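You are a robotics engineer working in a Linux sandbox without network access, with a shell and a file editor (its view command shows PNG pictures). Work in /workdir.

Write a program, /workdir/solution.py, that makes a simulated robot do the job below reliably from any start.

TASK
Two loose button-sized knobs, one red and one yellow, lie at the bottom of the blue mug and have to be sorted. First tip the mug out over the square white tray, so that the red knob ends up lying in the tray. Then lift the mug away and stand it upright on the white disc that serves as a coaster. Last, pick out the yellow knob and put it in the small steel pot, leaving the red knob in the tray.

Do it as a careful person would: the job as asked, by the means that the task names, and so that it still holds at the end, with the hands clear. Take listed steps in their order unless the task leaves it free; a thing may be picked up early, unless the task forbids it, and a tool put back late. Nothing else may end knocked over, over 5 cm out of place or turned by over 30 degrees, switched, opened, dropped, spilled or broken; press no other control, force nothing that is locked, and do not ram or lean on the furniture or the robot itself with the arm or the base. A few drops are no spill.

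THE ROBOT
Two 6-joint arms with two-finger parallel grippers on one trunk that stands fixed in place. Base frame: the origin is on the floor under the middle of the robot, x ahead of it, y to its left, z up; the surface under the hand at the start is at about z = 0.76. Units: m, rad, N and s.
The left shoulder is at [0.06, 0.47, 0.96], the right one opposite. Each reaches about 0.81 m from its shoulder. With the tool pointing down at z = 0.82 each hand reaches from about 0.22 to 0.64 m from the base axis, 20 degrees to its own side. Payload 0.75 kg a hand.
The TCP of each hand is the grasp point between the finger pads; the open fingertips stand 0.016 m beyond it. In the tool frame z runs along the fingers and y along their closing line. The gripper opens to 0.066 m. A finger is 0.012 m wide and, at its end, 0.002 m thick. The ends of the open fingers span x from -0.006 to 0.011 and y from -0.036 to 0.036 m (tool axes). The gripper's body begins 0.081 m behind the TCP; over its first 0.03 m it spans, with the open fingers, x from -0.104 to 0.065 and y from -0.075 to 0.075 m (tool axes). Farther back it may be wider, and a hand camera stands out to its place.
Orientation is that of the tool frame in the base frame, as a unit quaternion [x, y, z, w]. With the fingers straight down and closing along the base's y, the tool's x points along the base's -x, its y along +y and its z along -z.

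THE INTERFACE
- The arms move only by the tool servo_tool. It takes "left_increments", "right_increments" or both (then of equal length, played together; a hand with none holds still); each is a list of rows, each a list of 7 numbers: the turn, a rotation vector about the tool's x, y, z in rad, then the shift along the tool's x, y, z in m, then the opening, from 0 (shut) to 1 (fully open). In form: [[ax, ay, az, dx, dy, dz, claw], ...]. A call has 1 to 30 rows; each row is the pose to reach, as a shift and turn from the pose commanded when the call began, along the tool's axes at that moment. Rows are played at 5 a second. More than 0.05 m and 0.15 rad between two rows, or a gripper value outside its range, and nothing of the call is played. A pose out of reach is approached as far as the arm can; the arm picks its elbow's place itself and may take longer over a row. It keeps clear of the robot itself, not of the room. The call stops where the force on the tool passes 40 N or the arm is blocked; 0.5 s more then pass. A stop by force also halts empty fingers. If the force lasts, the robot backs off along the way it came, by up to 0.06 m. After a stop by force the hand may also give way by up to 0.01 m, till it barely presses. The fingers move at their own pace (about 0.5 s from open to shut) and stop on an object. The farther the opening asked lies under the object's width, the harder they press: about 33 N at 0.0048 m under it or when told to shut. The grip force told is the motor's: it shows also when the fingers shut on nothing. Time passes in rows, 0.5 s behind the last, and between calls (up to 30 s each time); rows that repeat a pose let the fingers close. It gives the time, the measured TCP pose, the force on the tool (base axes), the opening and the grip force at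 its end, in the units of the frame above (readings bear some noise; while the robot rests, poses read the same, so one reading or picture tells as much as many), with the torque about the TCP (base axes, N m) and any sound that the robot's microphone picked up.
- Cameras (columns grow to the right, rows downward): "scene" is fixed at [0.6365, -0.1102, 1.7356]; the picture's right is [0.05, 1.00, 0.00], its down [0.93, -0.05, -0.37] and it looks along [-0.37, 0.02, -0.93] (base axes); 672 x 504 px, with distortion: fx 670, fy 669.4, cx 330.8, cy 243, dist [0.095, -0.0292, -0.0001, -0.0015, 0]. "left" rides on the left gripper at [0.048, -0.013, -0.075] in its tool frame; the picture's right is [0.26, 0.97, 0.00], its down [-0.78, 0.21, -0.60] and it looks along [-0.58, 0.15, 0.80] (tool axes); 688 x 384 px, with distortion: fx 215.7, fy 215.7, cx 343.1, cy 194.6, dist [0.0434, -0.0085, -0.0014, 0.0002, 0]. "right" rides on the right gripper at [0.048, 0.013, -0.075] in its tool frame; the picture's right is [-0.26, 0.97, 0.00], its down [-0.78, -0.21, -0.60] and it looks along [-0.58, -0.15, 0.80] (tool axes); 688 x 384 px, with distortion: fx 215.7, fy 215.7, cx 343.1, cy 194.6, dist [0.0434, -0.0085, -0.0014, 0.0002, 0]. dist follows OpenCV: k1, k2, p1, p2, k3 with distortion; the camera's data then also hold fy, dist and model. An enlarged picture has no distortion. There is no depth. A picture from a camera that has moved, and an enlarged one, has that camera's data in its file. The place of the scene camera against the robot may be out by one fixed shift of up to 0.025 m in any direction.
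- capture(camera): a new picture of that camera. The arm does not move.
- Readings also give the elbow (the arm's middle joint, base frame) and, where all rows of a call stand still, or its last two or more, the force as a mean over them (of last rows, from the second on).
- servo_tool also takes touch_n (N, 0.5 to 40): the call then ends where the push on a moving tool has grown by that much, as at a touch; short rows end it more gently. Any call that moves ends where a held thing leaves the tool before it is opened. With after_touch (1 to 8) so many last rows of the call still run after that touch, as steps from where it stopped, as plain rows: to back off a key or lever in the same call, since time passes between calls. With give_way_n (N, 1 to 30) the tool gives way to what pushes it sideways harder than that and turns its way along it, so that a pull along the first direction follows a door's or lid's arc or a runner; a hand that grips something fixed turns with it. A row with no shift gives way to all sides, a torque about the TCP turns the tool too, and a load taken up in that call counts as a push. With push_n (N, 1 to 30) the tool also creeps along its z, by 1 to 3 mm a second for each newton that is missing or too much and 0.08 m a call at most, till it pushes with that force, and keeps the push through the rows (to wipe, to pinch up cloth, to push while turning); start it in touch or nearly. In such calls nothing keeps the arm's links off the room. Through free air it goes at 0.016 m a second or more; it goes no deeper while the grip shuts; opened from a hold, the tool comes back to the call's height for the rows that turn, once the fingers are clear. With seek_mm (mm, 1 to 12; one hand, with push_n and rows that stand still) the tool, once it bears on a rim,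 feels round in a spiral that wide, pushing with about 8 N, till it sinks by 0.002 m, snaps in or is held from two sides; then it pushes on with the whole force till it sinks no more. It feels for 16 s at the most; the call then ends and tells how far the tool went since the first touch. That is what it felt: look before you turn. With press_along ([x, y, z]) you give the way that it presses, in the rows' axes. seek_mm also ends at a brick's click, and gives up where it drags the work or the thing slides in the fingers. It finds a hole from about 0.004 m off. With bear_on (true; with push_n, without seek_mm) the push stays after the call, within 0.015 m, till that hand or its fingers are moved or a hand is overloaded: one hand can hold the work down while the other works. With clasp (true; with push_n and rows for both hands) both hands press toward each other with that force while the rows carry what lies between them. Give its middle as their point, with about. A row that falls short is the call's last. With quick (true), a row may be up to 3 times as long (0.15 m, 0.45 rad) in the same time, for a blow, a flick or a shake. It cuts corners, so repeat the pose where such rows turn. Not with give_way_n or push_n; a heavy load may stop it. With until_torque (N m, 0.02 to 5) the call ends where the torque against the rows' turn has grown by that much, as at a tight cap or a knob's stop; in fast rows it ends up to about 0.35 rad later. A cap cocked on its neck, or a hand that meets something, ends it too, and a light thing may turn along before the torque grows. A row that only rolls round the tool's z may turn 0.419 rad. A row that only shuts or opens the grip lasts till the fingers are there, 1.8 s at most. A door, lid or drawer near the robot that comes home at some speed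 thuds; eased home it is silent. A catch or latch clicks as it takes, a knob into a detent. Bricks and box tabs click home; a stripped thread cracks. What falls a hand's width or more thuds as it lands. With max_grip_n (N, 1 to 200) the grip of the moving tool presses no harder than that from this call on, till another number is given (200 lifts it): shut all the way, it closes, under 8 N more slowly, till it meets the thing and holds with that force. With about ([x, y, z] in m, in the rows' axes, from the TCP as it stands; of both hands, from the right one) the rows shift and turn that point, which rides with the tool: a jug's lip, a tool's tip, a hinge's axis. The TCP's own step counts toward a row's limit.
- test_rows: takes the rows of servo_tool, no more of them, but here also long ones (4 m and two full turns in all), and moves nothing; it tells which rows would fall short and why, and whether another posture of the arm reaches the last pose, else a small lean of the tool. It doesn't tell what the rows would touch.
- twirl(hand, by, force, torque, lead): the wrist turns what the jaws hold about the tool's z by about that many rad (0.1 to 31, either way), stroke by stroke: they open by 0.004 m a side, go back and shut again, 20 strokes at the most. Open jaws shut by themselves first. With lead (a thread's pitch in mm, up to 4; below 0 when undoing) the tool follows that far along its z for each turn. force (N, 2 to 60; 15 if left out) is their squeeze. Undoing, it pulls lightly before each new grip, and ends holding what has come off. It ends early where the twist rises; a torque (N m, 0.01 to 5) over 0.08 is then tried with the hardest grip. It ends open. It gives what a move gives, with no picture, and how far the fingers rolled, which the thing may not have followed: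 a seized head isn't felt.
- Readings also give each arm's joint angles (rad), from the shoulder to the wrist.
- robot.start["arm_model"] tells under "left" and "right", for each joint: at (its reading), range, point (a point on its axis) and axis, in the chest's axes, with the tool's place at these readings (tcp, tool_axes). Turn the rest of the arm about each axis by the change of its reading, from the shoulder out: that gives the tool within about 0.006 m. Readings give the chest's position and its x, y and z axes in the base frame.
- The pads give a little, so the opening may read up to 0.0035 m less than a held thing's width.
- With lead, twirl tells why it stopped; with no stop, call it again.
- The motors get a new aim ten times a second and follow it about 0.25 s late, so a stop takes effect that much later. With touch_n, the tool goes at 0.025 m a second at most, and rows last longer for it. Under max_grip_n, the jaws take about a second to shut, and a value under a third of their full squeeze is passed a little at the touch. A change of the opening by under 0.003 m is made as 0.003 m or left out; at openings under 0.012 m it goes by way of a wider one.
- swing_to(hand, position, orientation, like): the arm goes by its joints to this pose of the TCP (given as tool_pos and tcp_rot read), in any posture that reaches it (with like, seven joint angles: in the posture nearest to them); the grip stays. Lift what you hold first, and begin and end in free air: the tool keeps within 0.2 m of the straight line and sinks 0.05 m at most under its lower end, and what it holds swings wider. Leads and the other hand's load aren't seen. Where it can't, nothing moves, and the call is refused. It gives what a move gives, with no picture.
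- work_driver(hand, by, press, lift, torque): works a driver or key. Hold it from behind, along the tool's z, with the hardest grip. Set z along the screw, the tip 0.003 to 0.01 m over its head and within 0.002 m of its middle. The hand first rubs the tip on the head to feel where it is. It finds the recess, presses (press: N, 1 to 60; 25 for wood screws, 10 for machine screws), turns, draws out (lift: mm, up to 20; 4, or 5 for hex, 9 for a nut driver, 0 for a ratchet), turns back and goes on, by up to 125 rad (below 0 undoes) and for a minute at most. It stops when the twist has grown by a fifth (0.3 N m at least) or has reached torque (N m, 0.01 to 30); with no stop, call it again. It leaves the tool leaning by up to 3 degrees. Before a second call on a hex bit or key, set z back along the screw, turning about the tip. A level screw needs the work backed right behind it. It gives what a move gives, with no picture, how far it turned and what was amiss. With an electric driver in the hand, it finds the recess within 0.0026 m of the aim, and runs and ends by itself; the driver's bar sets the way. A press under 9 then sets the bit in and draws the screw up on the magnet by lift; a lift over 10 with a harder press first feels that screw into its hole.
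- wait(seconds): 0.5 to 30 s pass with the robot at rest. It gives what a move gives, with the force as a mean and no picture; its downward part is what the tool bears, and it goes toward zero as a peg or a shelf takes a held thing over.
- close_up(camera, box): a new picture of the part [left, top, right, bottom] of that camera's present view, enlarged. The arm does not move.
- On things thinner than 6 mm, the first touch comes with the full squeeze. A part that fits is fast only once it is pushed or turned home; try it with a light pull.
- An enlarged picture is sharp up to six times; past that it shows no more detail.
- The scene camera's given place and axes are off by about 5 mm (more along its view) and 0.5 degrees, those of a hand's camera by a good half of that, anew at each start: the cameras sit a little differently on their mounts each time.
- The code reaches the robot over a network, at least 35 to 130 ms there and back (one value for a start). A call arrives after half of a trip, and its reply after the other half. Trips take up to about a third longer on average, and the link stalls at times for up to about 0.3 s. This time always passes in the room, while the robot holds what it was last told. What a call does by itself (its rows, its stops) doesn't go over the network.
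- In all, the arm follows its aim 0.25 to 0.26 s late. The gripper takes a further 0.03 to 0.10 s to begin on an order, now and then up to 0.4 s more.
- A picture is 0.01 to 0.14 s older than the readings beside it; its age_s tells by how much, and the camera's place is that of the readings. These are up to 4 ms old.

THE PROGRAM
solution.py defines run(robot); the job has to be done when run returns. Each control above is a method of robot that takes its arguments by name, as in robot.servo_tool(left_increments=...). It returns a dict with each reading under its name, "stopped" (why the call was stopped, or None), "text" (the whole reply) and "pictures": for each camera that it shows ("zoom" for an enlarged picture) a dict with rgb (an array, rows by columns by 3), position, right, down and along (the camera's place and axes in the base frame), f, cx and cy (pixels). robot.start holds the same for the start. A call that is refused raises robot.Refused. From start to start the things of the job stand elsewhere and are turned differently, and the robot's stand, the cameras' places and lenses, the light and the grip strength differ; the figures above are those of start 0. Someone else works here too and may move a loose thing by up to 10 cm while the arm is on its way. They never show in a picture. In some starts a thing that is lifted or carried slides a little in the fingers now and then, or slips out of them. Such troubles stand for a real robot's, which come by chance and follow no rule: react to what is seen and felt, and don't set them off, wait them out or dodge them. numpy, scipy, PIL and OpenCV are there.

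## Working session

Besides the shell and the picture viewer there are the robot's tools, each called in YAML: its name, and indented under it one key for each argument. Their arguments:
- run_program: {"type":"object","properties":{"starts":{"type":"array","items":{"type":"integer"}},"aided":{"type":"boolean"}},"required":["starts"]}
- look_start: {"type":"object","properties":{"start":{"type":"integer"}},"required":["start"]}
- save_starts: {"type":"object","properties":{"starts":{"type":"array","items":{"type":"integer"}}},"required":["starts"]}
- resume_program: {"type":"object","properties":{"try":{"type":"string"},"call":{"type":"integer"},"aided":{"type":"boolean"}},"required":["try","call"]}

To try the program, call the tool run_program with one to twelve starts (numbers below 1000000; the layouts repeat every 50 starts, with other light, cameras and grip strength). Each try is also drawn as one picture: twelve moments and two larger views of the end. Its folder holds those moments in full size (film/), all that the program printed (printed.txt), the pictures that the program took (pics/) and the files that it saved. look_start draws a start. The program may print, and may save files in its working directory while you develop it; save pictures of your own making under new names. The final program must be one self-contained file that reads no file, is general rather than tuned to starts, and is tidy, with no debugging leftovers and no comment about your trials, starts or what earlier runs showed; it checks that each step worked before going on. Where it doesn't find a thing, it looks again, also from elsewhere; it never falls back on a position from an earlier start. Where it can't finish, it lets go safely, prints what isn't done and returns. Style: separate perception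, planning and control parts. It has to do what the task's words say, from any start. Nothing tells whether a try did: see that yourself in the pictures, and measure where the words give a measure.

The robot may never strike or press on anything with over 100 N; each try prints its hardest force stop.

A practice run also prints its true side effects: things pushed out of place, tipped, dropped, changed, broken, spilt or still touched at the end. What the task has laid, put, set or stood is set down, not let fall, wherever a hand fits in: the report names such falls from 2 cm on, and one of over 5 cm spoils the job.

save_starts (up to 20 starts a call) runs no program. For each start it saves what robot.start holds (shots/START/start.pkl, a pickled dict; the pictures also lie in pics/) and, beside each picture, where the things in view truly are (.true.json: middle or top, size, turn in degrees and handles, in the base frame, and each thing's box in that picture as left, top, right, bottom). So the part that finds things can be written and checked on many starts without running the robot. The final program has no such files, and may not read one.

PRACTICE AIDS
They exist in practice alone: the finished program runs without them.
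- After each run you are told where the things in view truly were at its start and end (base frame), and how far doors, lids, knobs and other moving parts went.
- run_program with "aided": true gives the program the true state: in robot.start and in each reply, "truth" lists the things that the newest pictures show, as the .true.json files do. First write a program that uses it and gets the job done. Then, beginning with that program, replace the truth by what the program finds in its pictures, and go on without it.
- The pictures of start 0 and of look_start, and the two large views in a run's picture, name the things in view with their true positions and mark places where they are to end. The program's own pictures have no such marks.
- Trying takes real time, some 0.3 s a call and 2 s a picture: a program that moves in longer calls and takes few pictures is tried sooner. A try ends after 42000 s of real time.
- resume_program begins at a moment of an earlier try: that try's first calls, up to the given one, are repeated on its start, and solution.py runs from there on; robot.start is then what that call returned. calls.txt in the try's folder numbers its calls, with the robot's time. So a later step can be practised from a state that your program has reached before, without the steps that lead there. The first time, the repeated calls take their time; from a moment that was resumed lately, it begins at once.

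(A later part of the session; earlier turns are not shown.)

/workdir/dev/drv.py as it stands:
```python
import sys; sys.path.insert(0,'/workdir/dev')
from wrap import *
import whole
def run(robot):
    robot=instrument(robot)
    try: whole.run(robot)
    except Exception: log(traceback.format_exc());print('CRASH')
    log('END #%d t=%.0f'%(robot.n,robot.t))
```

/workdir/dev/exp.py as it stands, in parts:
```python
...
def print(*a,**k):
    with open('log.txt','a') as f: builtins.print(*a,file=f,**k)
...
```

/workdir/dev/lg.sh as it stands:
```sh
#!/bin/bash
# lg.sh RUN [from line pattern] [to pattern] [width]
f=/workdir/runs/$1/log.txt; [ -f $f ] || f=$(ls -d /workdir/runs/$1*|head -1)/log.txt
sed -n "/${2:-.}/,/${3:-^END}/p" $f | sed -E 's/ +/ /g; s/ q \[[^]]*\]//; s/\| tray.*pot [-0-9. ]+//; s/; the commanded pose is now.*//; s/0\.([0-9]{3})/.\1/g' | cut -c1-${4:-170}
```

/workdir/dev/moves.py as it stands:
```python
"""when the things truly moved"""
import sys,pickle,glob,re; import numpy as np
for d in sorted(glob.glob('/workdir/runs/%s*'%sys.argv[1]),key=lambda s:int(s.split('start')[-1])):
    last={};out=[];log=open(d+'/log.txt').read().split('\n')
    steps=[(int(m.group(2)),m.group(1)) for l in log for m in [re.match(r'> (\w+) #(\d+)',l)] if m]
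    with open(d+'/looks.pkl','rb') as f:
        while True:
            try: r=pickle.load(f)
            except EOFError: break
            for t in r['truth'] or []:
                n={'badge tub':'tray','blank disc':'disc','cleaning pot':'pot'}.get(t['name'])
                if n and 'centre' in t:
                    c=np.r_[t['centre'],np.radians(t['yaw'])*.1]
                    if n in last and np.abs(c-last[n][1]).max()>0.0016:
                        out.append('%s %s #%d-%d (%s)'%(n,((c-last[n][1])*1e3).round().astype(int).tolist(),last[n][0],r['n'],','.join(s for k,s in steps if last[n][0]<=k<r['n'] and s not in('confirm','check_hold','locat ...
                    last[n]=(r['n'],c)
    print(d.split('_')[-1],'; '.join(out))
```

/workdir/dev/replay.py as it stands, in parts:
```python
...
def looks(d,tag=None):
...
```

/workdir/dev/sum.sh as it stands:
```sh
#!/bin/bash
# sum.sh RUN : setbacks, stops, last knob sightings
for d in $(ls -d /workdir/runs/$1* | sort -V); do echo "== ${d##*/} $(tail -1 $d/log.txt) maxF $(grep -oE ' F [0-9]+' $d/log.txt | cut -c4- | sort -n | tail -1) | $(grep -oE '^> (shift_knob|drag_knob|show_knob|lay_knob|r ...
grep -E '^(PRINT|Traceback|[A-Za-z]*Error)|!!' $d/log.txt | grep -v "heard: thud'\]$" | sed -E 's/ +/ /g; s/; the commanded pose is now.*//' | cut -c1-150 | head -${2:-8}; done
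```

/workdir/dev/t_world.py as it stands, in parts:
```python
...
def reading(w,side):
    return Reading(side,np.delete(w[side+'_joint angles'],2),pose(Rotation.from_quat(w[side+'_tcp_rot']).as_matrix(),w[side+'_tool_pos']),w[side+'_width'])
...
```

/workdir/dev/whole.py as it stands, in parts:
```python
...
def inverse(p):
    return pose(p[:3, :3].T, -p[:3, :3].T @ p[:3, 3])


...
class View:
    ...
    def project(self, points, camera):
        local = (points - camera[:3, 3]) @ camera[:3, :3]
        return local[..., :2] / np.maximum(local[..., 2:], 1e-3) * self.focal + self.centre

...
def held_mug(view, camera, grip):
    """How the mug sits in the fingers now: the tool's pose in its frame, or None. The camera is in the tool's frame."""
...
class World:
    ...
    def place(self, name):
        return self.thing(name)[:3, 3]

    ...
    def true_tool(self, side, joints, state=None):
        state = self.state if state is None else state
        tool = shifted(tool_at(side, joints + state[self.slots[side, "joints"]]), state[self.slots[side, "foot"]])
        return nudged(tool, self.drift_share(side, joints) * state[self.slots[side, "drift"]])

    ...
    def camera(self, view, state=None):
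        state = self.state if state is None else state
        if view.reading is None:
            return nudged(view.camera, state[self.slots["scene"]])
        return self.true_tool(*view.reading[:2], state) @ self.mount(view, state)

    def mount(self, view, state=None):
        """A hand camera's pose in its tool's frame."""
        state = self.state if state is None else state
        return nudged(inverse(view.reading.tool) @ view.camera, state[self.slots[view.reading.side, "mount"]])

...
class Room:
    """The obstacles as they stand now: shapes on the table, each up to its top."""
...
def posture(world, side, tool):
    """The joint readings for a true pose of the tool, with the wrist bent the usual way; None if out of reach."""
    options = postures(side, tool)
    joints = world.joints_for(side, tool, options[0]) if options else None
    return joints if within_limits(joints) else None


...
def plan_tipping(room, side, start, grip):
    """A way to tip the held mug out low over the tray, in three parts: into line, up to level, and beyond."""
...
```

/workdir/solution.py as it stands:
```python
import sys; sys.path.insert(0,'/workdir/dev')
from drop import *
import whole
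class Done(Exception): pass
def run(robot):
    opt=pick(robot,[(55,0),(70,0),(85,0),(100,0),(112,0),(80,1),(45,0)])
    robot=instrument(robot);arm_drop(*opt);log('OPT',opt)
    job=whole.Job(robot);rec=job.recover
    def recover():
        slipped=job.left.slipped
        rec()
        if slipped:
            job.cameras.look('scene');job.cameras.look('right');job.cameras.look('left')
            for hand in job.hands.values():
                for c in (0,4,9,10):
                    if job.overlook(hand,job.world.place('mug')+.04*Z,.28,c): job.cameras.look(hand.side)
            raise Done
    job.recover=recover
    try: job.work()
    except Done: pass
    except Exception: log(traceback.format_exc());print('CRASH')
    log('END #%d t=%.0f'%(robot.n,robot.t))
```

run_program:
  starts: [50,52,53,55,56,57,58,59]
  aided: true

```text
start 50: the program ran to its end; ended at 238 s after 153 calls; force stops 0; side effects: none; picture: runs/023_start50/film.png
truly, at the start (base frame, m): mug middle [0.455, -0.344, 0.807], turned 37.0 degrees; badge tub middle [0.402, -0.071, 0.775], turned -82.0 degrees; spare knob middle [0.432, -0.362, 0.775], turned 37.0 degrees; badge tub top [0.402, -0.071, 0.763], turned -82.0 degrees; blank disc middle [0.48, 0.17, 0.761], turned -90.0 degrees; spare knob middle [0.45, -0.348, 0.775], turned 37.0 degrees; cleaning pot middle [0.357, 0.151, 0.803], turned -101.0 degrees; cassette recorder stop key middle [0.58, 0.093, 0.819], slid to -0.0 (shut 0.0, open 0.003); cassette recorder forward key middle [0.58, 0.124, 0.819], slid to -0.0 (shut 0.0, open 0.003); cassette recorder rewind key middle [0.58, 0.155, 0.819], slid to -0.0 (shut 0.0, open 0.003); cassette recorder play key middle [0.58, 0.186, 0.819],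 slid to -0.0 (shut 0.0, open 0.003); cassette recorder record key middle [0.58, 0.217, 0.819], slid to -0.0 (shut 0.0, open 0.003); mixer fifth channel fader middle [0.604, -0.231, 0.829], slid to 0.0 (shut 0.0, open 0.066); mixer sixth channel fader middle [0.604, -0.285, 0.829], slid to 0.0 (shut 0.0, open 0.066); cassette recorder level knob middle [0.633, 0.099, 0.825], turned to 135.0 degrees (shut 0.0, open 270.0); mixer second channel fader middle [0.604, -0.069, 0.829], slid to 0.0 (shut 0.0, open 0.066)
truly, at the end (base frame, m): mug middle [0.487, 0.176, 0.809], turned 53.0 degrees; badge tub middle [0.402, -0.064, 0.775], turned -83.0 degrees; spare knob middle [0.37, -0.065, 0.772], turned -99.0 degrees; badge tub top [0.402, -0.064, 0.763], turned -83.0 degrees; blank disc middle [0.484, 0.169, 0.761], turned -90.0 degrees; spare knob middle [0.352, 0.152, 0.773], turned 175.0 degrees; cleaning pot middle [0.357, 0.15, 0.803], turned -101.0 degrees; cassette recorder forward key middle [0.58, 0.124, 0.819], slid to -0.0 (shut 0.0, open 0.003); cassette recorder rewind key middle [0.58, 0.155, 0.819], slid to -0.0 (shut 0.0, open 0.003); cassette recorder stop key middle [0.58, 0.093, 0.819], slid to -0.0 (shut 0.0, open 0.003); cassette recorder play key middle [0.58, 0.186, 0.819], slid to -0.0 (shut 0.0, open 0.003); cassette recorder record key middle [0.58, 0.217, 0.819], slid to -0.0 (shut 0.0, open 0.003); cassette recorder level knob middle [0.633, 0.099, 0.825], turned to 135.0 degrees (shut 0.0, open 270.0); cell tester test key middle [0.582, 0.292, 0.799], slid to -0.0 (shut 0.0, open 0.003); mixer first channel fader middle [0.637, -0.015, 0.829], slid to 0.033 (shut 0.0, open 0.066); mixer second channel fader middle [0.604, -0.069, 0.829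], slid to 0.0 (shut 0.0, open 0.066)
truly, parts that move: cassette recorder stop key slides from 0 (shut) to 3 (open) mm: -0 at the start, -0 to -0 on the way, -0 at the end; cassette recorder forward key slides from 0 (shut) to 3 (open) mm: -0 at the start, -0 to -0 on the way, -0 at the end; cassette recorder rewind key slides from 0 (shut) to 3 (open) mm: -0 at the start, -0 to -0 on the way, -0 at the end; cassette recorder play key slides from 0 (shut) to 3 (open) mm: -0 at the start, -0 to -0 on the way, -0 at the end; cassette recorder record key slides from 0 (shut) to 3 (open) mm: -0 at the start, -0 to -0 on the way, -0 at the end; mixer fifth channel fader slides from 0 (shut) to 66 (open) mm: 0 at the start, 0 to 0 on the way, 0 at the end; mixer sixth channel fader slides from 0 (shut) to 66 (open) mm: 0 at the start, 0 to 0 on the way, 0 at the end; cassette recorder level knob turns from 0 (shut) to 270 (open) degrees: 135 at the start, 135 to 135 on the way, 135 at the end

start 52: the program ran to its end; ended at 143 s after 74 calls; force stops 0; side effects: tea mug tipped; picture: runs/023_start52/film.png
truly, at the start (base frame, m): mug middle [0.338, -0.292, 0.807], turned 69.0 degrees; badge tub middle [0.37, -0.09, 0.775], turned -90.0 degrees; spare knob middle [0.328, -0.319, 0.775], turned 69.0 degrees; badge tub top [0.37, -0.09, 0.763], turned -90.0 degrees; blank disc middle [0.43, 0.12, 0.761], turned -90.0 degrees; spare knob middle [0.336, -0.299, 0.775], turned 69.0 degrees; cleaning pot middle [0.331, 0.274, 0.803], turned 168.0 degrees; mixer sixth channel fader middle [0.554, -0.335, 0.829], slid to 0.0 (shut 0.0, open 0.066); mixer main fader middle [0.62, -0.418, 0.829], slid to 0.066 (shut 0.0, open 0.066); drum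 machine first step key middle [0.529, -0.546, 0.808], slid to -0.0 (shut 0.0, open 0.003); cassette recorder stop key middle [0.53, 0.043, 0.819], slid to -0.0 (shut 0.0, open 0.003); mixer fourth channel fader middle [0.554, -0.227, 0.829], slid to 0.0 (shut 0.0, open 0.066); cassette recorder forward key middle [0.53, 0.074, 0.819], slid to -0.0 (shut 0.0, open 0.003); cassette recorder rewind key middle [0.53, 0.105, 0.819], slid to -0.0 (shut 0.0, open 0.003); cassette recorder play key middle [0.53, 0.136, 0.819], slid to -0.0 (shut 0.0, open 0.003); drum machine second step key middle [0.529, -0.582, 0.808], slid to -0.0 (shut 0.0, open 0.003)
truly, at the end (base frame, m): mug middle [0.396, -0.093, 0.795], turned -82.0 degrees; badge tub middle [0.371, -0.09, 0.775], turned -90.0 degrees; badge tub top [0.371, -0.09, 0.763], turned -90.0 degrees; blank disc middle [0.43, 0.12, 0.761], turned -90.0 degrees; cleaning pot middle [0.331, 0.274, 0.803], turned 168.0 degrees; cassette recorder stop key middle [0.53, 0.043, 0.819], slid to -0.0 (shut 0.0, open 0.003); mixer second channel fader middle [0.554, -0.119, 0.829], slid to 0.0 (shut 0.0, open 0.066); mixer third channel fader middle [0.554, -0.173, 0.829], slid to 0.0 (shut 0.0, open 0.066); cassette recorder forward key middle [0.53, 0.074, 0.819], slid to -0.0 (shut 0.0, open 0.003); cassette recorder rewind key middle [0.53, 0.105, 0.819], slid to -0.0 (shut 0.0, open 0.003); mixer fourth channel fader middle [0.554, -0.227, 0.829], slid to 0.0 (shut 0.0, open 0.066); mixer first channel fader middle [0.587, -0.065, 0.829], slid to 0.033 (shut 0.0, open 0.066)
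truly, parts that move: mixer sixth channel fader slides from 0 (shut) to 66 (open) mm: 0 at the start, 0 to 0 on the way, 0 at the end; mixer main fader slides from 0 (shut) to 66 (open) mm: 66 at the start, 66 to 66 on the way, 66 at the end; drum machine first step key slides from 0 (shut) to 3 (open) mm: -0 at the start, -0 to -0 on the way, -0 at the end; cassette recorder stop key slides from 0 (shut) to 3 (open) mm: -0 at the start, -0 to -0 on the way, -0 at the end; mixer fourth channel fader slides from 0 (shut) to 66 (open) mm: 0 at the start, 0 to 0 on the way, 0 at the end; cassette recorder forward key slides from 0 (shut) to 3 (open) mm: -0 at the start, -0 to -0 on the way, -0 at the end; cassette recorder rewind key slides from 0 (shut) to 3 (open) mm: -0 at the start, -0 to -0 on the way, -0 at the end; cassette recorder play key slides from 0 (shut) to 3 (open) mm: -0 at the start, -0 to -0 on the way, -0 at the end

start 53: the program ran to its end; ended at 161 s after 100 calls; force stops 0; side effects: tea mug tipped; picture: runs/023_start53/film.png
truly, at the start (base frame, m): mug middle [0.444, -0.315, 0.807], turned 145.0 degrees; badge tub middle [0.355, -0.048, 0.775], turned 87.0 degrees; spare knob middle [0.468, -0.331, 0.775], turned 145.0 degrees; badge tub top [0.355, -0.048, 0.763], turned 87.0 degrees; blank disc middle [0.43, 0.241, 0.761], turned -89.0 degrees; spare knob middle [0.45, -0.319, 0.775], turned 145.0 degrees; cleaning pot middle [0.273, 0.147, 0.803], turned -177.0 degrees; cassette recorder stop key middle [0.53, 0.093, 0.819], slid to -0.0 (shut 0.0, open 0.003); cassette recorder forward key middle [0.53, 0.124, 0.819], slid to -0.0 (shut 0.0, open 0.003); cassette recorder rewind key middle [0.53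, 0.155, 0.819], slid to -0.0 (shut 0.0, open 0.003); cassette recorder play key middle [0.53, 0.186, 0.819], slid to -0.0 (shut 0.0, open 0.003); mixer sixth channel fader middle [0.554, -0.285, 0.829], slid to 0.0 (shut 0.0, open 0.066); cassette recorder record key middle [0.53, 0.217, 0.819], slid to -0.0 (shut 0.0, open 0.003); mixer fifth channel fader middle [0.554, -0.231, 0.829], slid to 0.0 (shut 0.0, open 0.066); cassette recorder level knob middle [0.583, 0.099, 0.825], turned to 135.0 degrees (shut 0.0, open 270.0); mixer second channel fader middle [0.554, -0.069, 0.829], slid to 0.0 (shut 0.0, open 0.066)
truly, at the end (base frame, m): mug middle [0.384, -0.024, 0.795], turned 61.0 degrees; badge tub middle [0.358, -0.048, 0.775], turned 87.0 degrees; blank disc middle [0.43, 0.241, 0.761], turned -89.0 degrees; spare knob middle [0.251, -0.058, 0.773], turned 77.0 degrees; cleaning pot middle [0.273, 0.147, 0.803], turned -177.0 degrees; mixer second channel fader middle [0.554, -0.069, 0.829], slid to 0.0 (shut 0.0, open 0.066); mixer third channel fader middle [0.554, -0.123, 0.829], slid to 0.0 (shut 0.0, open 0.066); mixer fourth channel fader middle [0.554, -0.177, 0.829], slid to 0.0 (shut 0.0, open 0.066); mixer first channel fader middle [0.587, -0.015, 0.829], slid to 0.033 (shut 0.0, open 0.066); cassette recorder stop key middle [0.53, 0.093, 0.819], slid to -0.0 (shut 0.0, open 0.003); mixer second channel mute switch middle [0.657, -0.069, 0.827], turned to -7.0 degrees (shut -7.0, open 7.0); cassette recorder forward key middle [0.53, 0.124, 0.819], slid to -0.0 (shut 0.0, open 0.003); mixer third channel mute switch middle [0.657, -0.123, 0.827], turned to -7.0 degrees (shut -7.0, open 7.0); mixer sixth channel fader middle [0.554, -0.285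, 0.829], slid to 0.0 (shut 0.0, open 0.066); cassette recorder level knob middle [0.583, 0.099, 0.825], turned to 135.0 degrees (shut 0.0, open 270.0); mixer first channel mute switch middle [0.657, -0.015, 0.827], turned to -7.0 degrees (shut -7.0, open 7.0)
truly, parts that move: cassette recorder stop key slides from 0 (shut) to 3 (open) mm: -0 at the start, -0 to -0 on the way, -0 at the end; cassette recorder forward key slides from 0 (shut) to 3 (open) mm: -0 at the start, -0 to -0 on the way, -0 at the end; cassette recorder rewind key slides from 0 (shut) to 3 (open) mm: -0 at the start, -0 to -0 on the way, -0 at the end; cassette recorder play key slides from 0 (shut) to 3 (open) mm: -0 at the start, -0 to -0 on the way, -0 at the end; mixer sixth channel fader slides from 0 (shut) to 66 (open) mm: 0 at the start, 0 to 0 on the way, 0 at the end; cassette recorder record key slides from 0 (shut) to 3 (open) mm: -0 at the start, -0 to -0 on the way, -0 at the end; mixer fifth channel fader slides from 0 (shut) to 66 (open) mm: 0 at the start, 0 to 0 on the way, 0 at the end; cassette recorder level knob turns from 0 (shut) to 270 (open) degrees: 135 at the start, 135 to 135 on the way, 135 at the end

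start 55: the program ran to its end; ended at 139 s after 78 calls; force stops 0; side effects: none; picture: runs/023_start55/film.png
truly, at the start (base frame, m): mug middle [0.334, -0.342, 0.807], turned -79.0 degrees; badge tub middle [0.377, -0.121, 0.775], turned -3.0 degrees; spare knob middle [0.328, -0.313, 0.775], turned -79.0 degrees; badge tub top [0.377, -0.121, 0.763], turned -3.0 degrees; blank disc middle [0.415, 0.156, 0.761], turned 5.0 degrees; spare knob middle [0.332, -0.335, 0.775], turned -79.0 degrees; cleaning pot middle [0.273, 0.186, 0.803], turned 5.0 degrees; cassette recorder stop key middle [0.53, 0.043, 0.819], slid to -0.0 (shut 0.0, open 0.003); cassette recorder forward key middle [0.53, 0.074, 0.819], slid to -0.0 (shut 0.0, open 0.003); cassette recorder rewind key middle [0.53, 0.105, 0.819], slid to -0.0 (shut 0.0, open 0.003); cassette recorder play key middle [0.53, 0.136, 0.819], slid to -0.0 (shut 0.0, open 0.003); cassette recorder record key middle [0.53, 0.167, 0.819], slid to -0.0 (shut 0.0, open 0.003); mixer second channel fader middle [0.554, -0.119, 0.829], slid to 0.0 (shut 0.0, open 0.066); cassette recorder level knob middle [0.583, 0.049, 0.825], turned to 135.0 degrees (shut 0.0, open 270.0); mixer first channel fader middle [0.587, -0.065, 0.829], slid to 0.033 (shut 0.0, open 0.066); mixer third channel fader middle [0.554, -0.173, 0.829], slid to 0.0 (shut 0.0, open 0.066)
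truly, at the end (base frame, m): mug middle [0.364, -0.191, 0.811], turned 121.0 degrees; badge tub middle [0.377, -0.128, 0.775], turned -3.0 degrees; spare knob middle [0.355, -0.201, 0.779], turned 34.0 degrees; badge tub top [0.377, -0.128, 0.763], turned -3.0 degrees; blank disc middle [0.415, 0.156, 0.761], turned 5.0 degrees; spare knob middle [0.378, -0.188, 0.779], turned 120.0 degrees; cleaning pot middle [0.273, 0.186, 0.803], turned 5.0 degrees; mixer sixth channel fader middle [0.554, -0.335, 0.829], slid to 0.0 (shut 0.0, open 0.066); mixer fifth channel fader middle [0.554, -0.281, 0.829], slid to 0.0 (shut 0.0, open 0.066); mixer fourth channel fader middle [0.554, -0.227, 0.829], slid to 0.0 (shut 0.0, open 0.066); mixer third channel fader middle [0.554, -0.173, 0.829], slid to 0.0 (shut 0.0, open 0.066); mixer second channel fader middle [0.554, -0.119, 0.829], slid to 0.0 (shut 0.0, open 0.066); mixer main fader middle [0.62, -0.418, 0.829], slid to 0.066 (shut 0.0, open 0.066); mixer sixth channel mute switch middle [0.657, -0.335, 0.827], turned to -7.0 degrees (shut -7.0, open 7.0); mixer fifth channel mute switch middle [0.657, -0.281, 0.827], turned to -7.0 degrees (shut -7.0, open 7.0); mixer fourth channel mute switch middle [0.657, -0.227, 0.827], turned to -7.0 degrees (shut -7.0, open 7.0)
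truly, parts that move: cassette recorder stop key slides from 0 (shut) to 3 (open) mm: -0 at the start, -0 to -0 on the way, -0 at the end; cassette recorder forward key slides from 0 (shut) to 3 (open) mm: -0 at the start, -0 to -0 on the way, -0 at the end; cassette recorder rewind key slides from 0 (shut) to 3 (open) mm: -0 at the start, -0 to -0 on the way, -0 at the end; cassette recorder play key slides from 0 (shut) to 3 (open) mm: -0 at the start, -0 to -0 on the way, -0 at the end; cassette recorder record key slides from 0 (shut) to 3 (open) mm: -0 at the start, -0 to -0 on the way, -0 at the end; mixer second channel fader slides from 0 (shut) to 66 (open) mm: 0 at the start, 0 to 0 on the way, 0 at the end; cassette recorder level knob turns from 0 (shut) to 270 (open) degrees: 135 at the start, 135 to 135 on the way, 135 at the end; mixer first channel fader slides from 0 (shut) to 66 (open) mm: 33 at the start, 33 to 33 on the way, 33 at the end

start 56: the program ran to its end; ended at 144 s after 77 calls; force stops 0; side effects: tea mug tipped; picture: runs/023_start56/film.png
truly, at the start (base frame, m): mug middle [0.353, -0.292, 0.807], turned 55.0 degrees; badge tub middle [0.371, -0.072, 0.775], turned 92.0 degrees; spare knob middle [0.337, -0.316, 0.775], turned 55.0 degrees; badge tub top [0.371, -0.072, 0.763], turned 92.0 degrees; blank disc middle [0.43, 0.17, 0.761], turned -90.0 degrees; spare knob middle [0.349, -0.298, 0.775], turned 55.0 degrees; cleaning pot middle [0.31, 0.291, 0.803], turned -168.0 degrees; cassette recorder stop key middle [0.53, 0.093, 0.819], slid to -0.0 (shut 0.0, open 0.003); cassette recorder forward key middle [0.53, 0.124, 0.819], slid to -0.0 (shut 0.0, open 0.003); cassette recorder rewind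 key middle [0.53, 0.155, 0.819], slid to -0.0 (shut 0.0, open 0.003); mixer second channel fader middle [0.554, -0.069, 0.829], slid to 0.0 (shut 0.0, open 0.066); cassette recorder play key middle [0.53, 0.186, 0.819], slid to -0.0 (shut 0.0, open 0.003); mixer first channel fader middle [0.587, -0.015, 0.829], slid to 0.033 (shut 0.0, open 0.066); cassette recorder level knob middle [0.583, 0.099, 0.825], turned to 135.0 degrees (shut 0.0, open 270.0); mixer fifth channel fader middle [0.554, -0.231, 0.829], slid to 0.0 (shut 0.0, open 0.066); mixer sixth channel fader middle [0.554, -0.285, 0.829], slid to 0.0 (shut 0.0, open 0.066)
truly, at the end (base frame, m): mug middle [0.349, -0.124, 0.795], turned -94.0 degrees; badge tub middle [0.378, -0.072, 0.775], turned 92.0 degrees; badge tub top [0.378, -0.072, 0.763], turned 92.0 degrees; blank disc middle [0.43, 0.17, 0.761], turned -90.0 degrees; cleaning pot middle [0.31, 0.291, 0.803], turned -168.0 degrees; mixer third channel fader middle [0.554, -0.123, 0.829], slid to 0.0 (shut 0.0, open 0.066); mixer fourth channel fader middle [0.554, -0.177, 0.829], slid to 0.0 (shut 0.0, open 0.066); mixer second channel fader middle [0.554, -0.069, 0.829], slid to 0.0 (shut 0.0, open 0.066); mixer fifth channel fader middle [0.554, -0.231, 0.829], slid to 0.0 (shut 0.0, open 0.066); mixer sixth channel fader middle [0.554, -0.285, 0.829], slid to 0.0 (shut 0.0, open 0.066); mixer first channel fader middle [0.587, -0.015, 0.829], slid to 0.033 (shut 0.0, open 0.066); mixer third channel mute switch middle [0.657, -0.123, 0.827], turned to -7.0 degrees (shut -7.0, open 7.0); mixer fourth channel mute switch middle [0.657, -0.177, 0.827], turned to -7.0 degrees (shut -7.0, open 7.0); mixer second channel mute switch middle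 [0.657, -0.069, 0.827], turned to -7.0 degrees (shut -7.0, open 7.0); mixer fifth channel mute switch middle [0.657, -0.231, 0.827], turned to -7.0 degrees (shut -7.0, open 7.0); mixer first channel mute switch middle [0.657, -0.015, 0.827], turned to -7.0 degrees (shut -7.0, open 7.0)
truly, parts that move: cassette recorder stop key slides from 0 (shut) to 3 (open) mm: -0 at the start, -0 to -0 on the way, -0 at the end; cassette recorder forward key slides from 0 (shut) to 3 (open) mm: -0 at the start, -0 to -0 on the way, -0 at the end; cassette recorder rewind key slides from 0 (shut) to 3 (open) mm: -0 at the start, -0 to -0 on the way, -0 at the end; mixer second channel fader slides from 0 (shut) to 66 (open) mm: 0 at the start, 0 to 0 on the way, 0 at the end; cassette recorder play key slides from 0 (shut) to 3 (open) mm: -0 at the start, -0 to -0 on the way, -0 at the end; mixer first channel fader slides from 0 (shut) to 66 (open) mm: 33 at the start, 33 to 33 on the way, 33 at the end; cassette recorder level knob turns from 0 (shut) to 270 (open) degrees: 135 at the start, 135 to 135 on the way, 135 at the end; mixer fifth channel fader slides from 0 (shut) to 66 (open) mm: 0 at the start, 0 to 0 on the way, 0 at the end

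start 57: the program ran to its end; ended at 247 s after 171 calls; force stops 0; side effects: none; picture: runs/023_start57/film.png
truly, at the start (base frame, m): mug middle [0.362, -0.306, 0.807], turned -78.0 degrees; badge tub middle [0.367, -0.096, 0.775], turned 89.0 degrees; spare knob middle [0.356, -0.277, 0.775], turned -78.0 degrees; badge tub top [0.367, -0.096, 0.763], turned 89.0 degrees; blank disc middle [0.43, 0.17, 0.761], turned -90.0 degrees; spare knob middle [0.36, -0.299, 0.775], turned -78.0 degrees; cleaning pot middle [0.333, 0.298, 0.803], turned 28.0 degrees; cassette recorder stop key middle [0.53, 0.093, 0.819], slid to -0.0 (shut 0.0, open 0.003); cassette recorder forward key middle [0.53, 0.124, 0.819], slid to -0.0 (shut 0.0, open 0.003); cassette recorder rewind key middle [0.53, 0.155, 0.819], slid to -0.0 (shut 0.0, open 0.003); cassette recorder play key middle [0.53, 0.186, 0.819], slid to -0.0 (shut 0.0, open 0.003); cassette recorder record key middle [0.53, 0.217, 0.819], slid to -0.0 (shut 0.0, open 0.003); cassette recorder level knob middle [0.583, 0.099, 0.825], turned to 135.0 degrees (shut 0.0, open 270.0); mixer first channel fader middle [0.587, -0.015, 0.829], slid to 0.033 (shut 0.0, open 0.066); mixer second channel fader middle [0.554, -0.069, 0.829], slid to 0.0 (shut 0.0, open 0.066); mixer fourth channel fader middle [0.554, -0.177, 0.829], slid to 0.0 (shut 0.0, open 0.066)
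truly, at the end (base frame, m): mug middle [0.428, 0.182, 0.809], turned 80.0 degrees; badge tub middle [0.357, -0.173, 0.775], turned 88.0 degrees; spare knob middle [0.295, -0.178, 0.773], turned -92.0 degrees; badge tub top [0.357, -0.173, 0.763], turned 88.0 degrees; blank disc middle [0.43, 0.169, 0.761], turned -90.0 degrees; spare knob middle [0.322, 0.308, 0.772], turned -83.0 degrees; cleaning pot middle [0.333, 0.297, 0.803], turned 27.0 degrees; cassette recorder record key middle [0.53, 0.217, 0.819], slid to -0.0 (shut 0.0, open 0.003); cell tester test key middle [0.532, 0.292, 0.799], slid to -0.0 (shut 0.0, open 0.003); cassette recorder play key middle [0.53, 0.186, 0.819], slid to -0.0 (shut 0.0, open 0.003); cell tester lid middle [0.553, 0.34, 0.82], turned to -0.0 degrees (shut 0.0, open 100.0); cassette recorder rewind key middle [0.53, 0.155, 0.819], slid to -0.0 (shut 0.0, open 0.003); cell tester middle [0.55, 0.31, 0.778], turned -90.0 degrees; cassette recorder forward key middle [0.53, 0.124, 0.819], slid to -0.0 (shut 0.0, open 0.003); cassette recorder stop key middle [0.53, 0.093, 0.819], slid to -0.0 (shut 0.0, open 0.003); cassette recorder level knob middle [0.583, 0.099, 0.825], turned to 135.0 degrees (shut 0.0, open 270.0)
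truly, parts that move: cassette recorder stop key slides from 0 (shut) to 3 (open) mm: -0 at the start, -0 to -0 on the way, -0 at the end; cassette recorder forward key slides from 0 (shut) to 3 (open) mm: -0 at the start, -0 to -0 on the way, -0 at the end; cassette recorder rewind key slides from 0 (shut) to 3 (open) mm: -0 at the start, -0 to -0 on the way, -0 at the end; cassette recorder play key slides from 0 (shut) to 3 (open) mm: -0 at the start, -0 to -0 on the way, -0 at the end; cassette recorder record key slides from 0 (shut) to 3 (open) mm: -0 at the start, -0 to -0 on the way, -0 at the end; cassette recorder level knob turns from 0 (shut) to 270 (open) degrees: 135 at the start, 135 to 135 on the way, 135 at the end; mixer first channel fader slides from 0 (shut) to 66 (open) mm: 33 at the start, 33 to 33 on the way, 33 at the end; mixer second channel fader slides from 0 (shut) to 66 (open) mm: 0 at the start, 0 to 0 on the way, 0 at the end

start 58: the program ran to its end; ended at 140 s after 81 calls; force stops 0; side effects: none; picture: runs/023_start58/film.png
truly, at the start (base frame, m): mug middle [0.448, -0.278, 0.807], turned -148.0 degrees; badge tub middle [0.348, -0.047, 0.775], turned -71.0 degrees; spare knob middle [0.472, -0.262, 0.775], turned -148.0 degrees; badge tub top [0.348, -0.047, 0.763], turned -71.0 degrees; blank disc middle [0.43, 0.22, 0.761], turned -90.0 degrees; spare knob middle [0.454, -0.274, 0.775], turned -148.0 degrees; cleaning pot middle [0.293, 0.218, 0.803], turned -98.0 degrees; mixer fifth channel fader middle [0.554, -0.181, 0.829], slid to 0.0 (shut 0.0, open 0.066); cassette recorder stop key middle [0.53, 0.143, 0.819], slid to -0.0 (shut 0.0, open 0.003); mixer fourth channel fader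 middle [0.554, -0.127, 0.829], slid to 0.0 (shut 0.0, open 0.066); mixer sixth channel fader middle [0.554, -0.235, 0.829], slid to 0.0 (shut 0.0, open 0.066); cassette recorder forward key middle [0.53, 0.174, 0.819], slid to -0.0 (shut 0.0, open 0.003); mixer third channel fader middle [0.554, -0.073, 0.829], slid to 0.0 (shut 0.0, open 0.066); cassette recorder rewind key middle [0.53, 0.205, 0.819], slid to -0.0 (shut 0.0, open 0.003); mixer second channel fader middle [0.554, -0.019, 0.829], slid to 0.0 (shut 0.0, open 0.066); cassette recorder play key middle [0.53, 0.236, 0.819], slid to -0.0 (shut 0.0, open 0.003)
truly, at the end (base frame, m): mug middle [0.424, -0.083, 0.811], turned 178.0 degrees; badge tub middle [0.356, -0.051, 0.775], turned -72.0 degrees; spare knob middle [0.448, -0.076, 0.78], turned 13.0 degrees; badge tub top [0.356, -0.051, 0.763], turned -72.0 degrees; blank disc middle [0.43, 0.22, 0.761], turned -90.0 degrees; spare knob middle [0.428, -0.077, 0.779], turned -20.0 degrees; cleaning pot middle [0.293, 0.218, 0.803], turned -98.0 degrees; mixer fourth channel fader middle [0.554, -0.127, 0.829], slid to 0.0 (shut 0.0, open 0.066); mixer third channel fader middle [0.554, -0.073, 0.829], slid to 0.0 (shut 0.0, open 0.066); mixer fifth channel fader middle [0.554, -0.181, 0.829], slid to 0.0 (shut 0.0, open 0.066); mixer second channel fader middle [0.554, -0.019, 0.829], slid to 0.0 (shut 0.0, open 0.066); mixer sixth channel fader middle [0.554, -0.235, 0.829], slid to 0.0 (shut 0.0, open 0.066); mixer first channel fader middle [0.587, 0.035, 0.829], slid to 0.033 (shut 0.0, open 0.066); mixer fourth channel mute switch middle [0.657, -0.127, 0.827], turned to -7.0 degrees (shut -7.0, open 7.0); mixer third channel mute switch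 middle [0.657, -0.073, 0.827], turned to -7.0 degrees (shut -7.0, open 7.0); mixer fifth channel mute switch middle [0.657, -0.181, 0.827], turned to -7.0 degrees (shut -7.0, open 7.0)
truly, parts that move: mixer fifth channel fader slides from 0 (shut) to 66 (open) mm: 0 at the start, 0 to 0 on the way, 0 at the end; cassette recorder stop key slides from 0 (shut) to 3 (open) mm: -0 at the start, -0 to -0 on the way, -0 at the end; mixer fourth channel fader slides from 0 (shut) to 66 (open) mm: 0 at the start, 0 to 0 on the way, 0 at the end; mixer sixth channel fader slides from 0 (shut) to 66 (open) mm: 0 at the start, 0 to 0 on the way, 0 at the end; cassette recorder forward key slides from 0 (shut) to 3 (open) mm: -0 at the start, -0 to -0 on the way, -0 at the end; mixer third channel fader slides from 0 (shut) to 66 (open) mm: 0 at the start, 0 to 0 on the way, 0 at the end; cassette recorder rewind key slides from 0 (shut) to 3 (open) mm: -0 at the start, -0 to -0 on the way, -0 at the end; mixer second channel fader slides from 0 (shut) to 66 (open) mm: 0 at the start, 0 to 0 on the way, 0 at the end

start 59: the program ran to its end; ended at 158 s after 80 calls; force stops 0; side effects: tea mug tipped; picture: runs/023_start59/film.png
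truly, at the start (base frame, m): mug middle [0.462, -0.264, 0.807], turned -103.0 degrees; badge tub middle [0.359, -0.031, 0.775], turned -2.0 degrees; spare knob middle [0.468, -0.236, 0.775], turned -103.0 degrees; badge tub top [0.359, -0.031, 0.763], turned -2.0 degrees; blank disc middle [0.43, 0.22, 0.761], turned -90.0 degrees; spare knob middle [0.464, -0.258, 0.775], turned -103.0 degrees; cleaning pot middle [0.306, 0.251, 0.803], turned -156.0 degrees; mixer fourth channel fader middle [0.554, -0.127, 0.829], slid to 0.0 (shut 0.0, open 0.066); mixer fifth channel fader middle [0.554, -0.181, 0.829], slid to 0.0 (shut 0.0, open 0.066); mixer third channel fader middle [0.554, -0.073, 0.829], slid to 0.0 (shut 0.0, open 0.066); mixer sixth channel fader middle [0.554, -0.235, 0.829], slid to 0.0 (shut 0.0, open 0.066); mixer second channel fader middle [0.554, -0.019, 0.829], slid to 0.0 (shut 0.0, open 0.066); mixer first channel fader middle [0.587, 0.035, 0.829], slid to 0.033 (shut 0.0, open 0.066); cassette recorder stop key middle [0.53, 0.143, 0.819], slid to -0.0 (shut 0.0, open 0.003); cassette recorder forward key middle [0.53, 0.174, 0.819], slid to -0.0 (shut 0.0, open 0.003); mixer fourth channel mute switch middle [0.657, -0.127, 0.827], turned to -7.0 degrees (shut -7.0, open 7.0)
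truly, at the end (base frame, m): mug middle [0.389, -0.045, 0.795], turned 130.0 degrees; badge tub middle [0.358, -0.033, 0.775], turned -2.0 degrees; spare knob middle [0.25, -0.099, 0.773], turned -6.0 degrees; badge tub top [0.358, -0.033, 0.763], turned -2.0 degrees; blank disc middle [0.43, 0.22, 0.761], turned -90.0 degrees; spare knob middle [0.433, 0.007, 0.773], turned 44.0 degrees; cleaning pot middle [0.306, 0.251, 0.803], turned -156.0 degrees; mixer sixth channel fader middle [0.554, -0.235, 0.829], slid to 0.0 (shut 0.0, open 0.066); mixer fifth channel fader middle [0.554, -0.181, 0.829], slid to 0.0 (shut 0.0, open 0.066); mixer fourth channel fader middle [0.554, -0.127, 0.829], slid to 0.0 (shut 0.0, open 0.066); mixer third channel fader middle [0.554, -0.073, 0.829], slid to 0.0 (shut 0.0, open 0.066); mixer main fader middle [0.62, -0.318, 0.829], slid to 0.066 (shut 0.0, open 0.066); drum machine first step key middle [0.529, -0.446, 0.808], slid to -0.0 (shut 0.0, open 0.003); mixer second channel fader middle [0.554, -0.019, 0.829], slid to 0.0 (shut 0.0, open 0.066); mixer sixth channel mute switch middle [0.657, -0.235, 0.827], turned to -7.0 degrees (shut -7.0, open 7.0); drum machine second step key middle [0.529, -0.481, 0.808], slid to -0.0 (shut 0.0, open 0.003)
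truly, parts that move: mixer fourth channel fader slides from 0 (shut) to 66 (open) mm: 0 at the start, 0 to 0 on the way, 0 at the end; mixer fifth channel fader slides from 0 (shut) to 66 (open) mm: 0 at the start, 0 to 0 on the way, 0 at the end; mixer third channel fader slides from 0 (shut) to 66 (open) mm: 0 at the start, 0 to 0 on the way, 0 at the end; mixer sixth channel fader slides from 0 (shut) to 66 (open) mm: 0 at the start, 0 to 0 on the way, 0 at the end; mixer second channel fader slides from 0 (shut) to 66 (open) mm: 0 at the start, 0 to 0 on the way, 0 at the end; mixer first channel fader slides from 0 (shut) to 66 (open) mm: 33 at the start, 33 to 33 on the way, 33 at the end; cassette recorder stop key slides from 0 (shut) to 3 (open) mm: -0 at the start, -0 to -0 on the way, -0 at the end; cassette recorder forward key slides from 0 (shut) to 3 (open) mm: -0 at the start, -0 to -0 on the way, -0 at the end
```

```bash
cd /workdir && cp dev/drv.py solution.py; for s in 50 52 53 55 56 57 58 59; do echo "$s $(grep -E 'OPT|DROP' runs/023_start$s/log.txt | tr -s ' \n' ' ') $(grep -oE 'mug [-0-9. ]+ t[0-9]+ y-?[0-9]+' runs/023_start$s/log.txt | tail -1)"; done; dev/sum.sh 023 4; python3 dev/moves.py 023_start57
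```

```text
50 OPT (85, 0) DROP at tilt 85 DROP: still held  mug 0.487 0.176 0.809 t0 y53
52 OPT (80, 1)  mug 0.396 -0.093 0.795 t89 y-82
53 OPT (45, 0) DROP at tilt 46  mug 0.384 -0.024 0.795 t89 y61
55 OPT (100, 0) DROP at tilt 101  mug 0.364 -0.191 0.811 t0 y121
56 OPT (85, 0) DROP at tilt 87  mug 0.349 -0.124 0.795 t89 y-94
57 OPT (85, 0) DROP at tilt 86 DROP: still held  mug 0.428 0.182 0.809 t0 y80
58 OPT (100, 0) DROP at tilt 100  mug 0.424 -0.083 0.811 t0 y178
59 OPT (80, 1) DROP at tilt 80  mug 0.389 -0.045 0.795 t89 y130
== 023_start50 END #153 t=238 maxF 29 | shift_knob lay_knob 
== 023_start52 END #74 t=143 maxF 34 | 
 !! #52 t=86.2 stopped in row 17 (left hand): the held thing left the tool
PRINT #52 t=86 Trying again: the mug slipped from the fingers.
== 023_start53 END #100 t=161 maxF 31 | 
 !! #27 t=34.3 stopped in row 5 (right hand): the held thing left the tool
PRINT #27 t=34 Trying again: the mug slipped from the fingers.
PRINT #78 t=114 Trying again: the mug slipped from the fingers.
== 023_start55 END #78 t=139 maxF 34 | 
PRINT #56 t=95 Trying again: the mug slipped from the fingers.
== 023_start56 END #77 t=144 maxF 30 | 
PRINT #56 t=99 Trying again: the mug slipped from the fingers.
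== 023_start57 END #171 t=246 maxF 35 | shift_knob lay_knob 
== 023_start58 END #81 t=140 maxF 32 | 
PRINT #59 t=100 Trying again: the mug slipped from the fingers.
== 023_start59 END #80 t=158 maxF 27 | 
PRINT #59 t=108 Trying again: the mug slipped from the fingers.
start57 tray [-13, -77, 0, -2] #29-39 (leave_mug,take_mug); tray [3, 0, 0, 0] #97-107 (); pot [0, -1, 0, -2] #149-160 (leave_in_pot,release_knob,count_knobs)
```

```bash
cd /workdir && dev/lg.sh 023_start57 'stand_mug' 'take_mug.*left' 200 | head -30; python3 - <<'E'
import sys; sys.path.insert(0,'dev')
import replay,numpy as np,cv2
for l in replay.looks('runs/023_start57','look'):
    if 18<l['n']<48: print(l['n'],[(t['name'][-3:],t['centre']) for t in l['truth'] if t['name'] in('mug','badge tub') and 'centre' in t])
E
dev/lg.sh 023_start52 'take_mug.*left' 'PRINT' 200 | tail -9
```

```text
> stand_mug #24 t=31.9 right
> check_hold #24 t=31.9 right
 held #25 depth 19.0 turn [ 0.7 -0.7 -6.6] | mug .356 -.307 .835 t1 y-85 | knob .355 -.300 .802 t1 y-85
 r follow #27 at [0.27 .066 .866] err [ 3. -0.3 0.7] 0.6° w 4.7 F 3
> confirm #27 t=40.8 tray
 look #28 scene ['tray'] -> disc,pot,tray | mug .296 .110 .837 t0 y60 | knob .282 .085 .804 t0 y60 | knob .293 .104 .804 t0 y60
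> check_hold #28 t=40.8 right
 held #29 depth 18.6 turn [-0.1 -0.6 -0.8] | mug .296 .110 .836 t0 y60 | knob .282 .085 .804 t0 y60 | knob .293 .104 .804 t0 y60
 r follow #30 at [.271 .067 .861] err [ 0.3 -1.7 -3.5] 1.0° w 4.7 F 35
 r settle x1 #31 at [.271 .067 .861] err [ 1.1 -0.2 -0. ] 0.4° w 4.7 F 20
 r follow #32 at [.271 .067 .846] err [2. 2. 2.] 0.3° w 4.7 F 3
 r follow #33 at [0.27 .067 .828] err [1.6 3.2 9.1] 0.6° w 4.7 F 23
> leave_mug #34 t=47.5 right
 grip .034 -> .0338
 r follow #36 at [.274 .072 0.91 ] err [0.8 2. 3.4] 0.5° w 33.8 F 10
> take_mug #36 t=51.5 left
> stand_mug #66 t=119.7 left
> check_hold #66 t=119.7 left
 held #67 depth 17.8 turn [-0.3 -0.6 -0.2] | mug .267 .127 .850 t3 y93 | knob .295 -.178 .773 t97 y-132 | knob .364 -.068 .772 t0 y-67
 l follow #68 at [.423 .134 .868] err [-3.1 -1.4 -0.2] 0.9° w 5.2 F 19
> confirm #68 t=124.0 disc
 look #69 scene ['disc'] -> pot,tray | mug .428 .182 .838 t3 y78 | knob .295 -.178 .773 t97 y-132 | knob .364 -.068 .772 t0 y-67
 look #70 left ['disc'] -> | mug .428 .182 .838 t3 y78 | knob .295 -.178 .773 t97 y-132 | knob .364 -.068 .772 t0 y-67
> check_hold #70 t=124.0 left
 held #71 depth 17.6 turn [-0.1 -0.3 -0.5] | mug .428 .182 .838 t3 y78 | knob .295 -.178 .773 t97 y-132 | knob .364 -.068 .772 t0 y-67
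 l follow #72 at [.423 .134 .863] err [-3.8 -0.2 -0.7] 1.0° w 5.2 F 4
 l settle x1 #73 at [.423 .134 .863] err [-0.9 -0.6 0.8] 0.4° w 5.2 F 16
 l follow #74 at [.424 .134 .848] err [-2.2 -0.4 -0.3] 0.5° w 5.2 F 5
 l follow #75 at [.424 .134 0.83 ] err [-0.7 -1.9 8. ] 0.7° w 5.2 F 13
> leave_mug #76 t=130.9 left
24 [('mug', [0.356, -0.307, 0.835]), ('tub', [0.367, -0.096, 0.775])]
28 [('mug', [0.296, 0.11, 0.837]), ('tub', [0.367, -0.096, 0.775])]
39 [('mug', [0.297, 0.12, 0.807]), ('tub', [0.354, -0.173, 0.775])]
42 [('mug', [0.297, 0.12, 0.807]), ('tub', [0.354, -0.173, 0.775])]
44 [('mug', [0.297, 0.12, 0.807]), ('tub', [0.354, -0.173, 0.775])]
 l settle x1 #46 at [ .301 -.031 .838] err [ 0.4 -1.6 0.4] 0.2° w 33.9 F 18
 grip .000 -> .0049
 l follow #48 at [ .301 -.031 .868] err [ 1.1 -1.3 1.5] 0.4° w 4.9 F 13
> confirm #48 t=73.8 tray
 look #49 scene ['tray'] -> disc,pot,tray | mug .348 -.045 .842 t1 y25 | knob .325 -.064 .810 t1 y18 | knob .347 -.048 .809 t1 y88
> check_hold #49 t=73.8 left
 held #50 depth 20.9 turn [ 0.3 -1.3 -4.3] | mug .348 -.045 .842 t1 y25 | knob .325 -.064 .810 t1 y18 | knob .347 -.048 .810 t1 y88
 !! #52 t=86.2 stopped in row 17 (left hand): the held thing left the tool
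PRINT #52 t=86 Trying again: the mug slipped from the fingers.
```

```bash
cd /workdir && python3 - <<'E'
import sys; sys.path.insert(0,'dev')
import replay,numpy as np,cv2
from whole import *
for l in replay.looks('runs/023_start52','held'):
    if l['n']==50:
        W=l['W'];v=l['v'];grip=held_mug(v,W.mount(v),l['grip']);tool=W.true_tool(*v.reading[:2])
        lu,ti,be=plan_tipping(Room(W),'left',tool,grip)
        print(len(lu),len(ti),len(be),W.place('tray'))
        for t in lu[::3]+ti[::4]:
            m=t@inverse(grip);print(t[:3,3].round(3),'foot',m[:3,3].round(3),'tilt %.0f'%np.degrees(np.arccos(m[2,2])),posture(W,'left',t).round(1))
ims=[]
for s in (52,53,56,59):
    L=list(replay.looks('runs/023_start%d'%s,'look'))
    for l in (L[-11],L[-8],L[-5],L[-1]):
        W=l['W'];c=np.array([t['centre'] for t in l['truth']+L[-8]['truth'] if t['name']=='mug'][0]);p=l['v'].project(c,W.camera(l['v']))
        k=l['v'].focal[0]/np.linalg.norm(c-W.camera(l['v'])[:3,3]);h=max(40,int(.11*k))
        im=cv2.getRectSubPix(l['v'].rgb.astype(np.uint8),(2*h,2*h),tuple(p.tolist()));ims.append(cv2.resize(im,(300,300),interpolation=cv2.INTER_CUBIC))
cv2.imwrite('/tmp/m.png',np.vstack([np.hstack(ims[i:i+4]) for i in range(0,16,4)])[...,::-1])
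E
```

```text
26 25 12 [ 0.3717 -0.0917  0.76  ]
[ 0.302 -0.033  0.87 ] foot [ 0.332 -0.056  0.795] tilt 2 [ 1.1  0.8  0.9 -0.   1.4  2.1]
[ 0.302 -0.033  0.874] foot [ 0.32  -0.067  0.8  ] tilt 2 [ 1.1  0.8  0.9 -0.   1.4  1.7]
[ 0.301 -0.033  0.881] foot [ 0.305 -0.072  0.807] tilt 2 [ 1.1  0.8  0.9 -0.   1.5  1.3]
[ 0.301 -0.034  0.884] foot [ 0.29 -0.07  0.81] tilt 2 [ 1.1  0.8  0.9 -0.   1.5  0.9]
[ 0.301 -0.034  0.887] foot [ 0.276 -0.064  0.813] tilt 1 [ 1.1  0.8  0.9 -0.   1.5  0.5]
[ 0.3   -0.034  0.891] foot [ 0.266 -0.052  0.817] tilt 1 [ 1.1  0.8  0.9 -0.   1.5  0.1]
[ 0.3   -0.034  0.895] foot [ 0.261 -0.038  0.822] tilt 1 [ 1.1  0.8  0.9 -0.   1.5 -0.3]
[ 0.299 -0.034  0.9  ] foot [ 0.262 -0.023  0.826] tilt 0 [ 1.1  0.8  0.8 -0.   1.5 -0.7]
[ 0.298 -0.034  0.904] foot [ 0.269 -0.01   0.83 ] tilt 0 [ 1.1  0.8  0.8 -0.   1.5 -1.1]
[ 0.298 -0.034  0.904] foot [ 0.269 -0.01   0.83 ] tilt nan [ 1.1  0.8  0.8 -0.   1.5 -1.1]
[ 0.332 -0.063  0.894] foot [ 0.32  -0.053  0.812] tilt 16 [ 1.1  0.8  1.  -0.1  1.2 -1.1]
[ 0.363 -0.088  0.894] foot [ 0.368 -0.093  0.811] tilt 32 [ 1.1  0.7  1.1 -0.3  0.8 -0.9]
[ 0.387 -0.109  0.897] foot [ 0.41  -0.128  0.819] tilt 48 [ 1.1  0.7  1.2 -0.7  0.5 -0.6]
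[ 0.403 -0.122  0.89 ] foot [ 0.441 -0.154  0.823] tilt 64 [ 1.2  0.8  1.3 -1.6  0.4  0.3]
[ 0.408 -0.126  0.917] foot [ 0.459 -0.168  0.867] tilt 80 [ 1.2  0.8  1.4 -2.3  0.6  0.9]
[ 0.401 -0.12   0.893] foot [ 0.461 -0.17   0.864] tilt 96 [ 1.2  1.   1.4 -2.6  1.   1.2]<stdin>:10: RuntimeWarning: invalid value encountered in arccos
```

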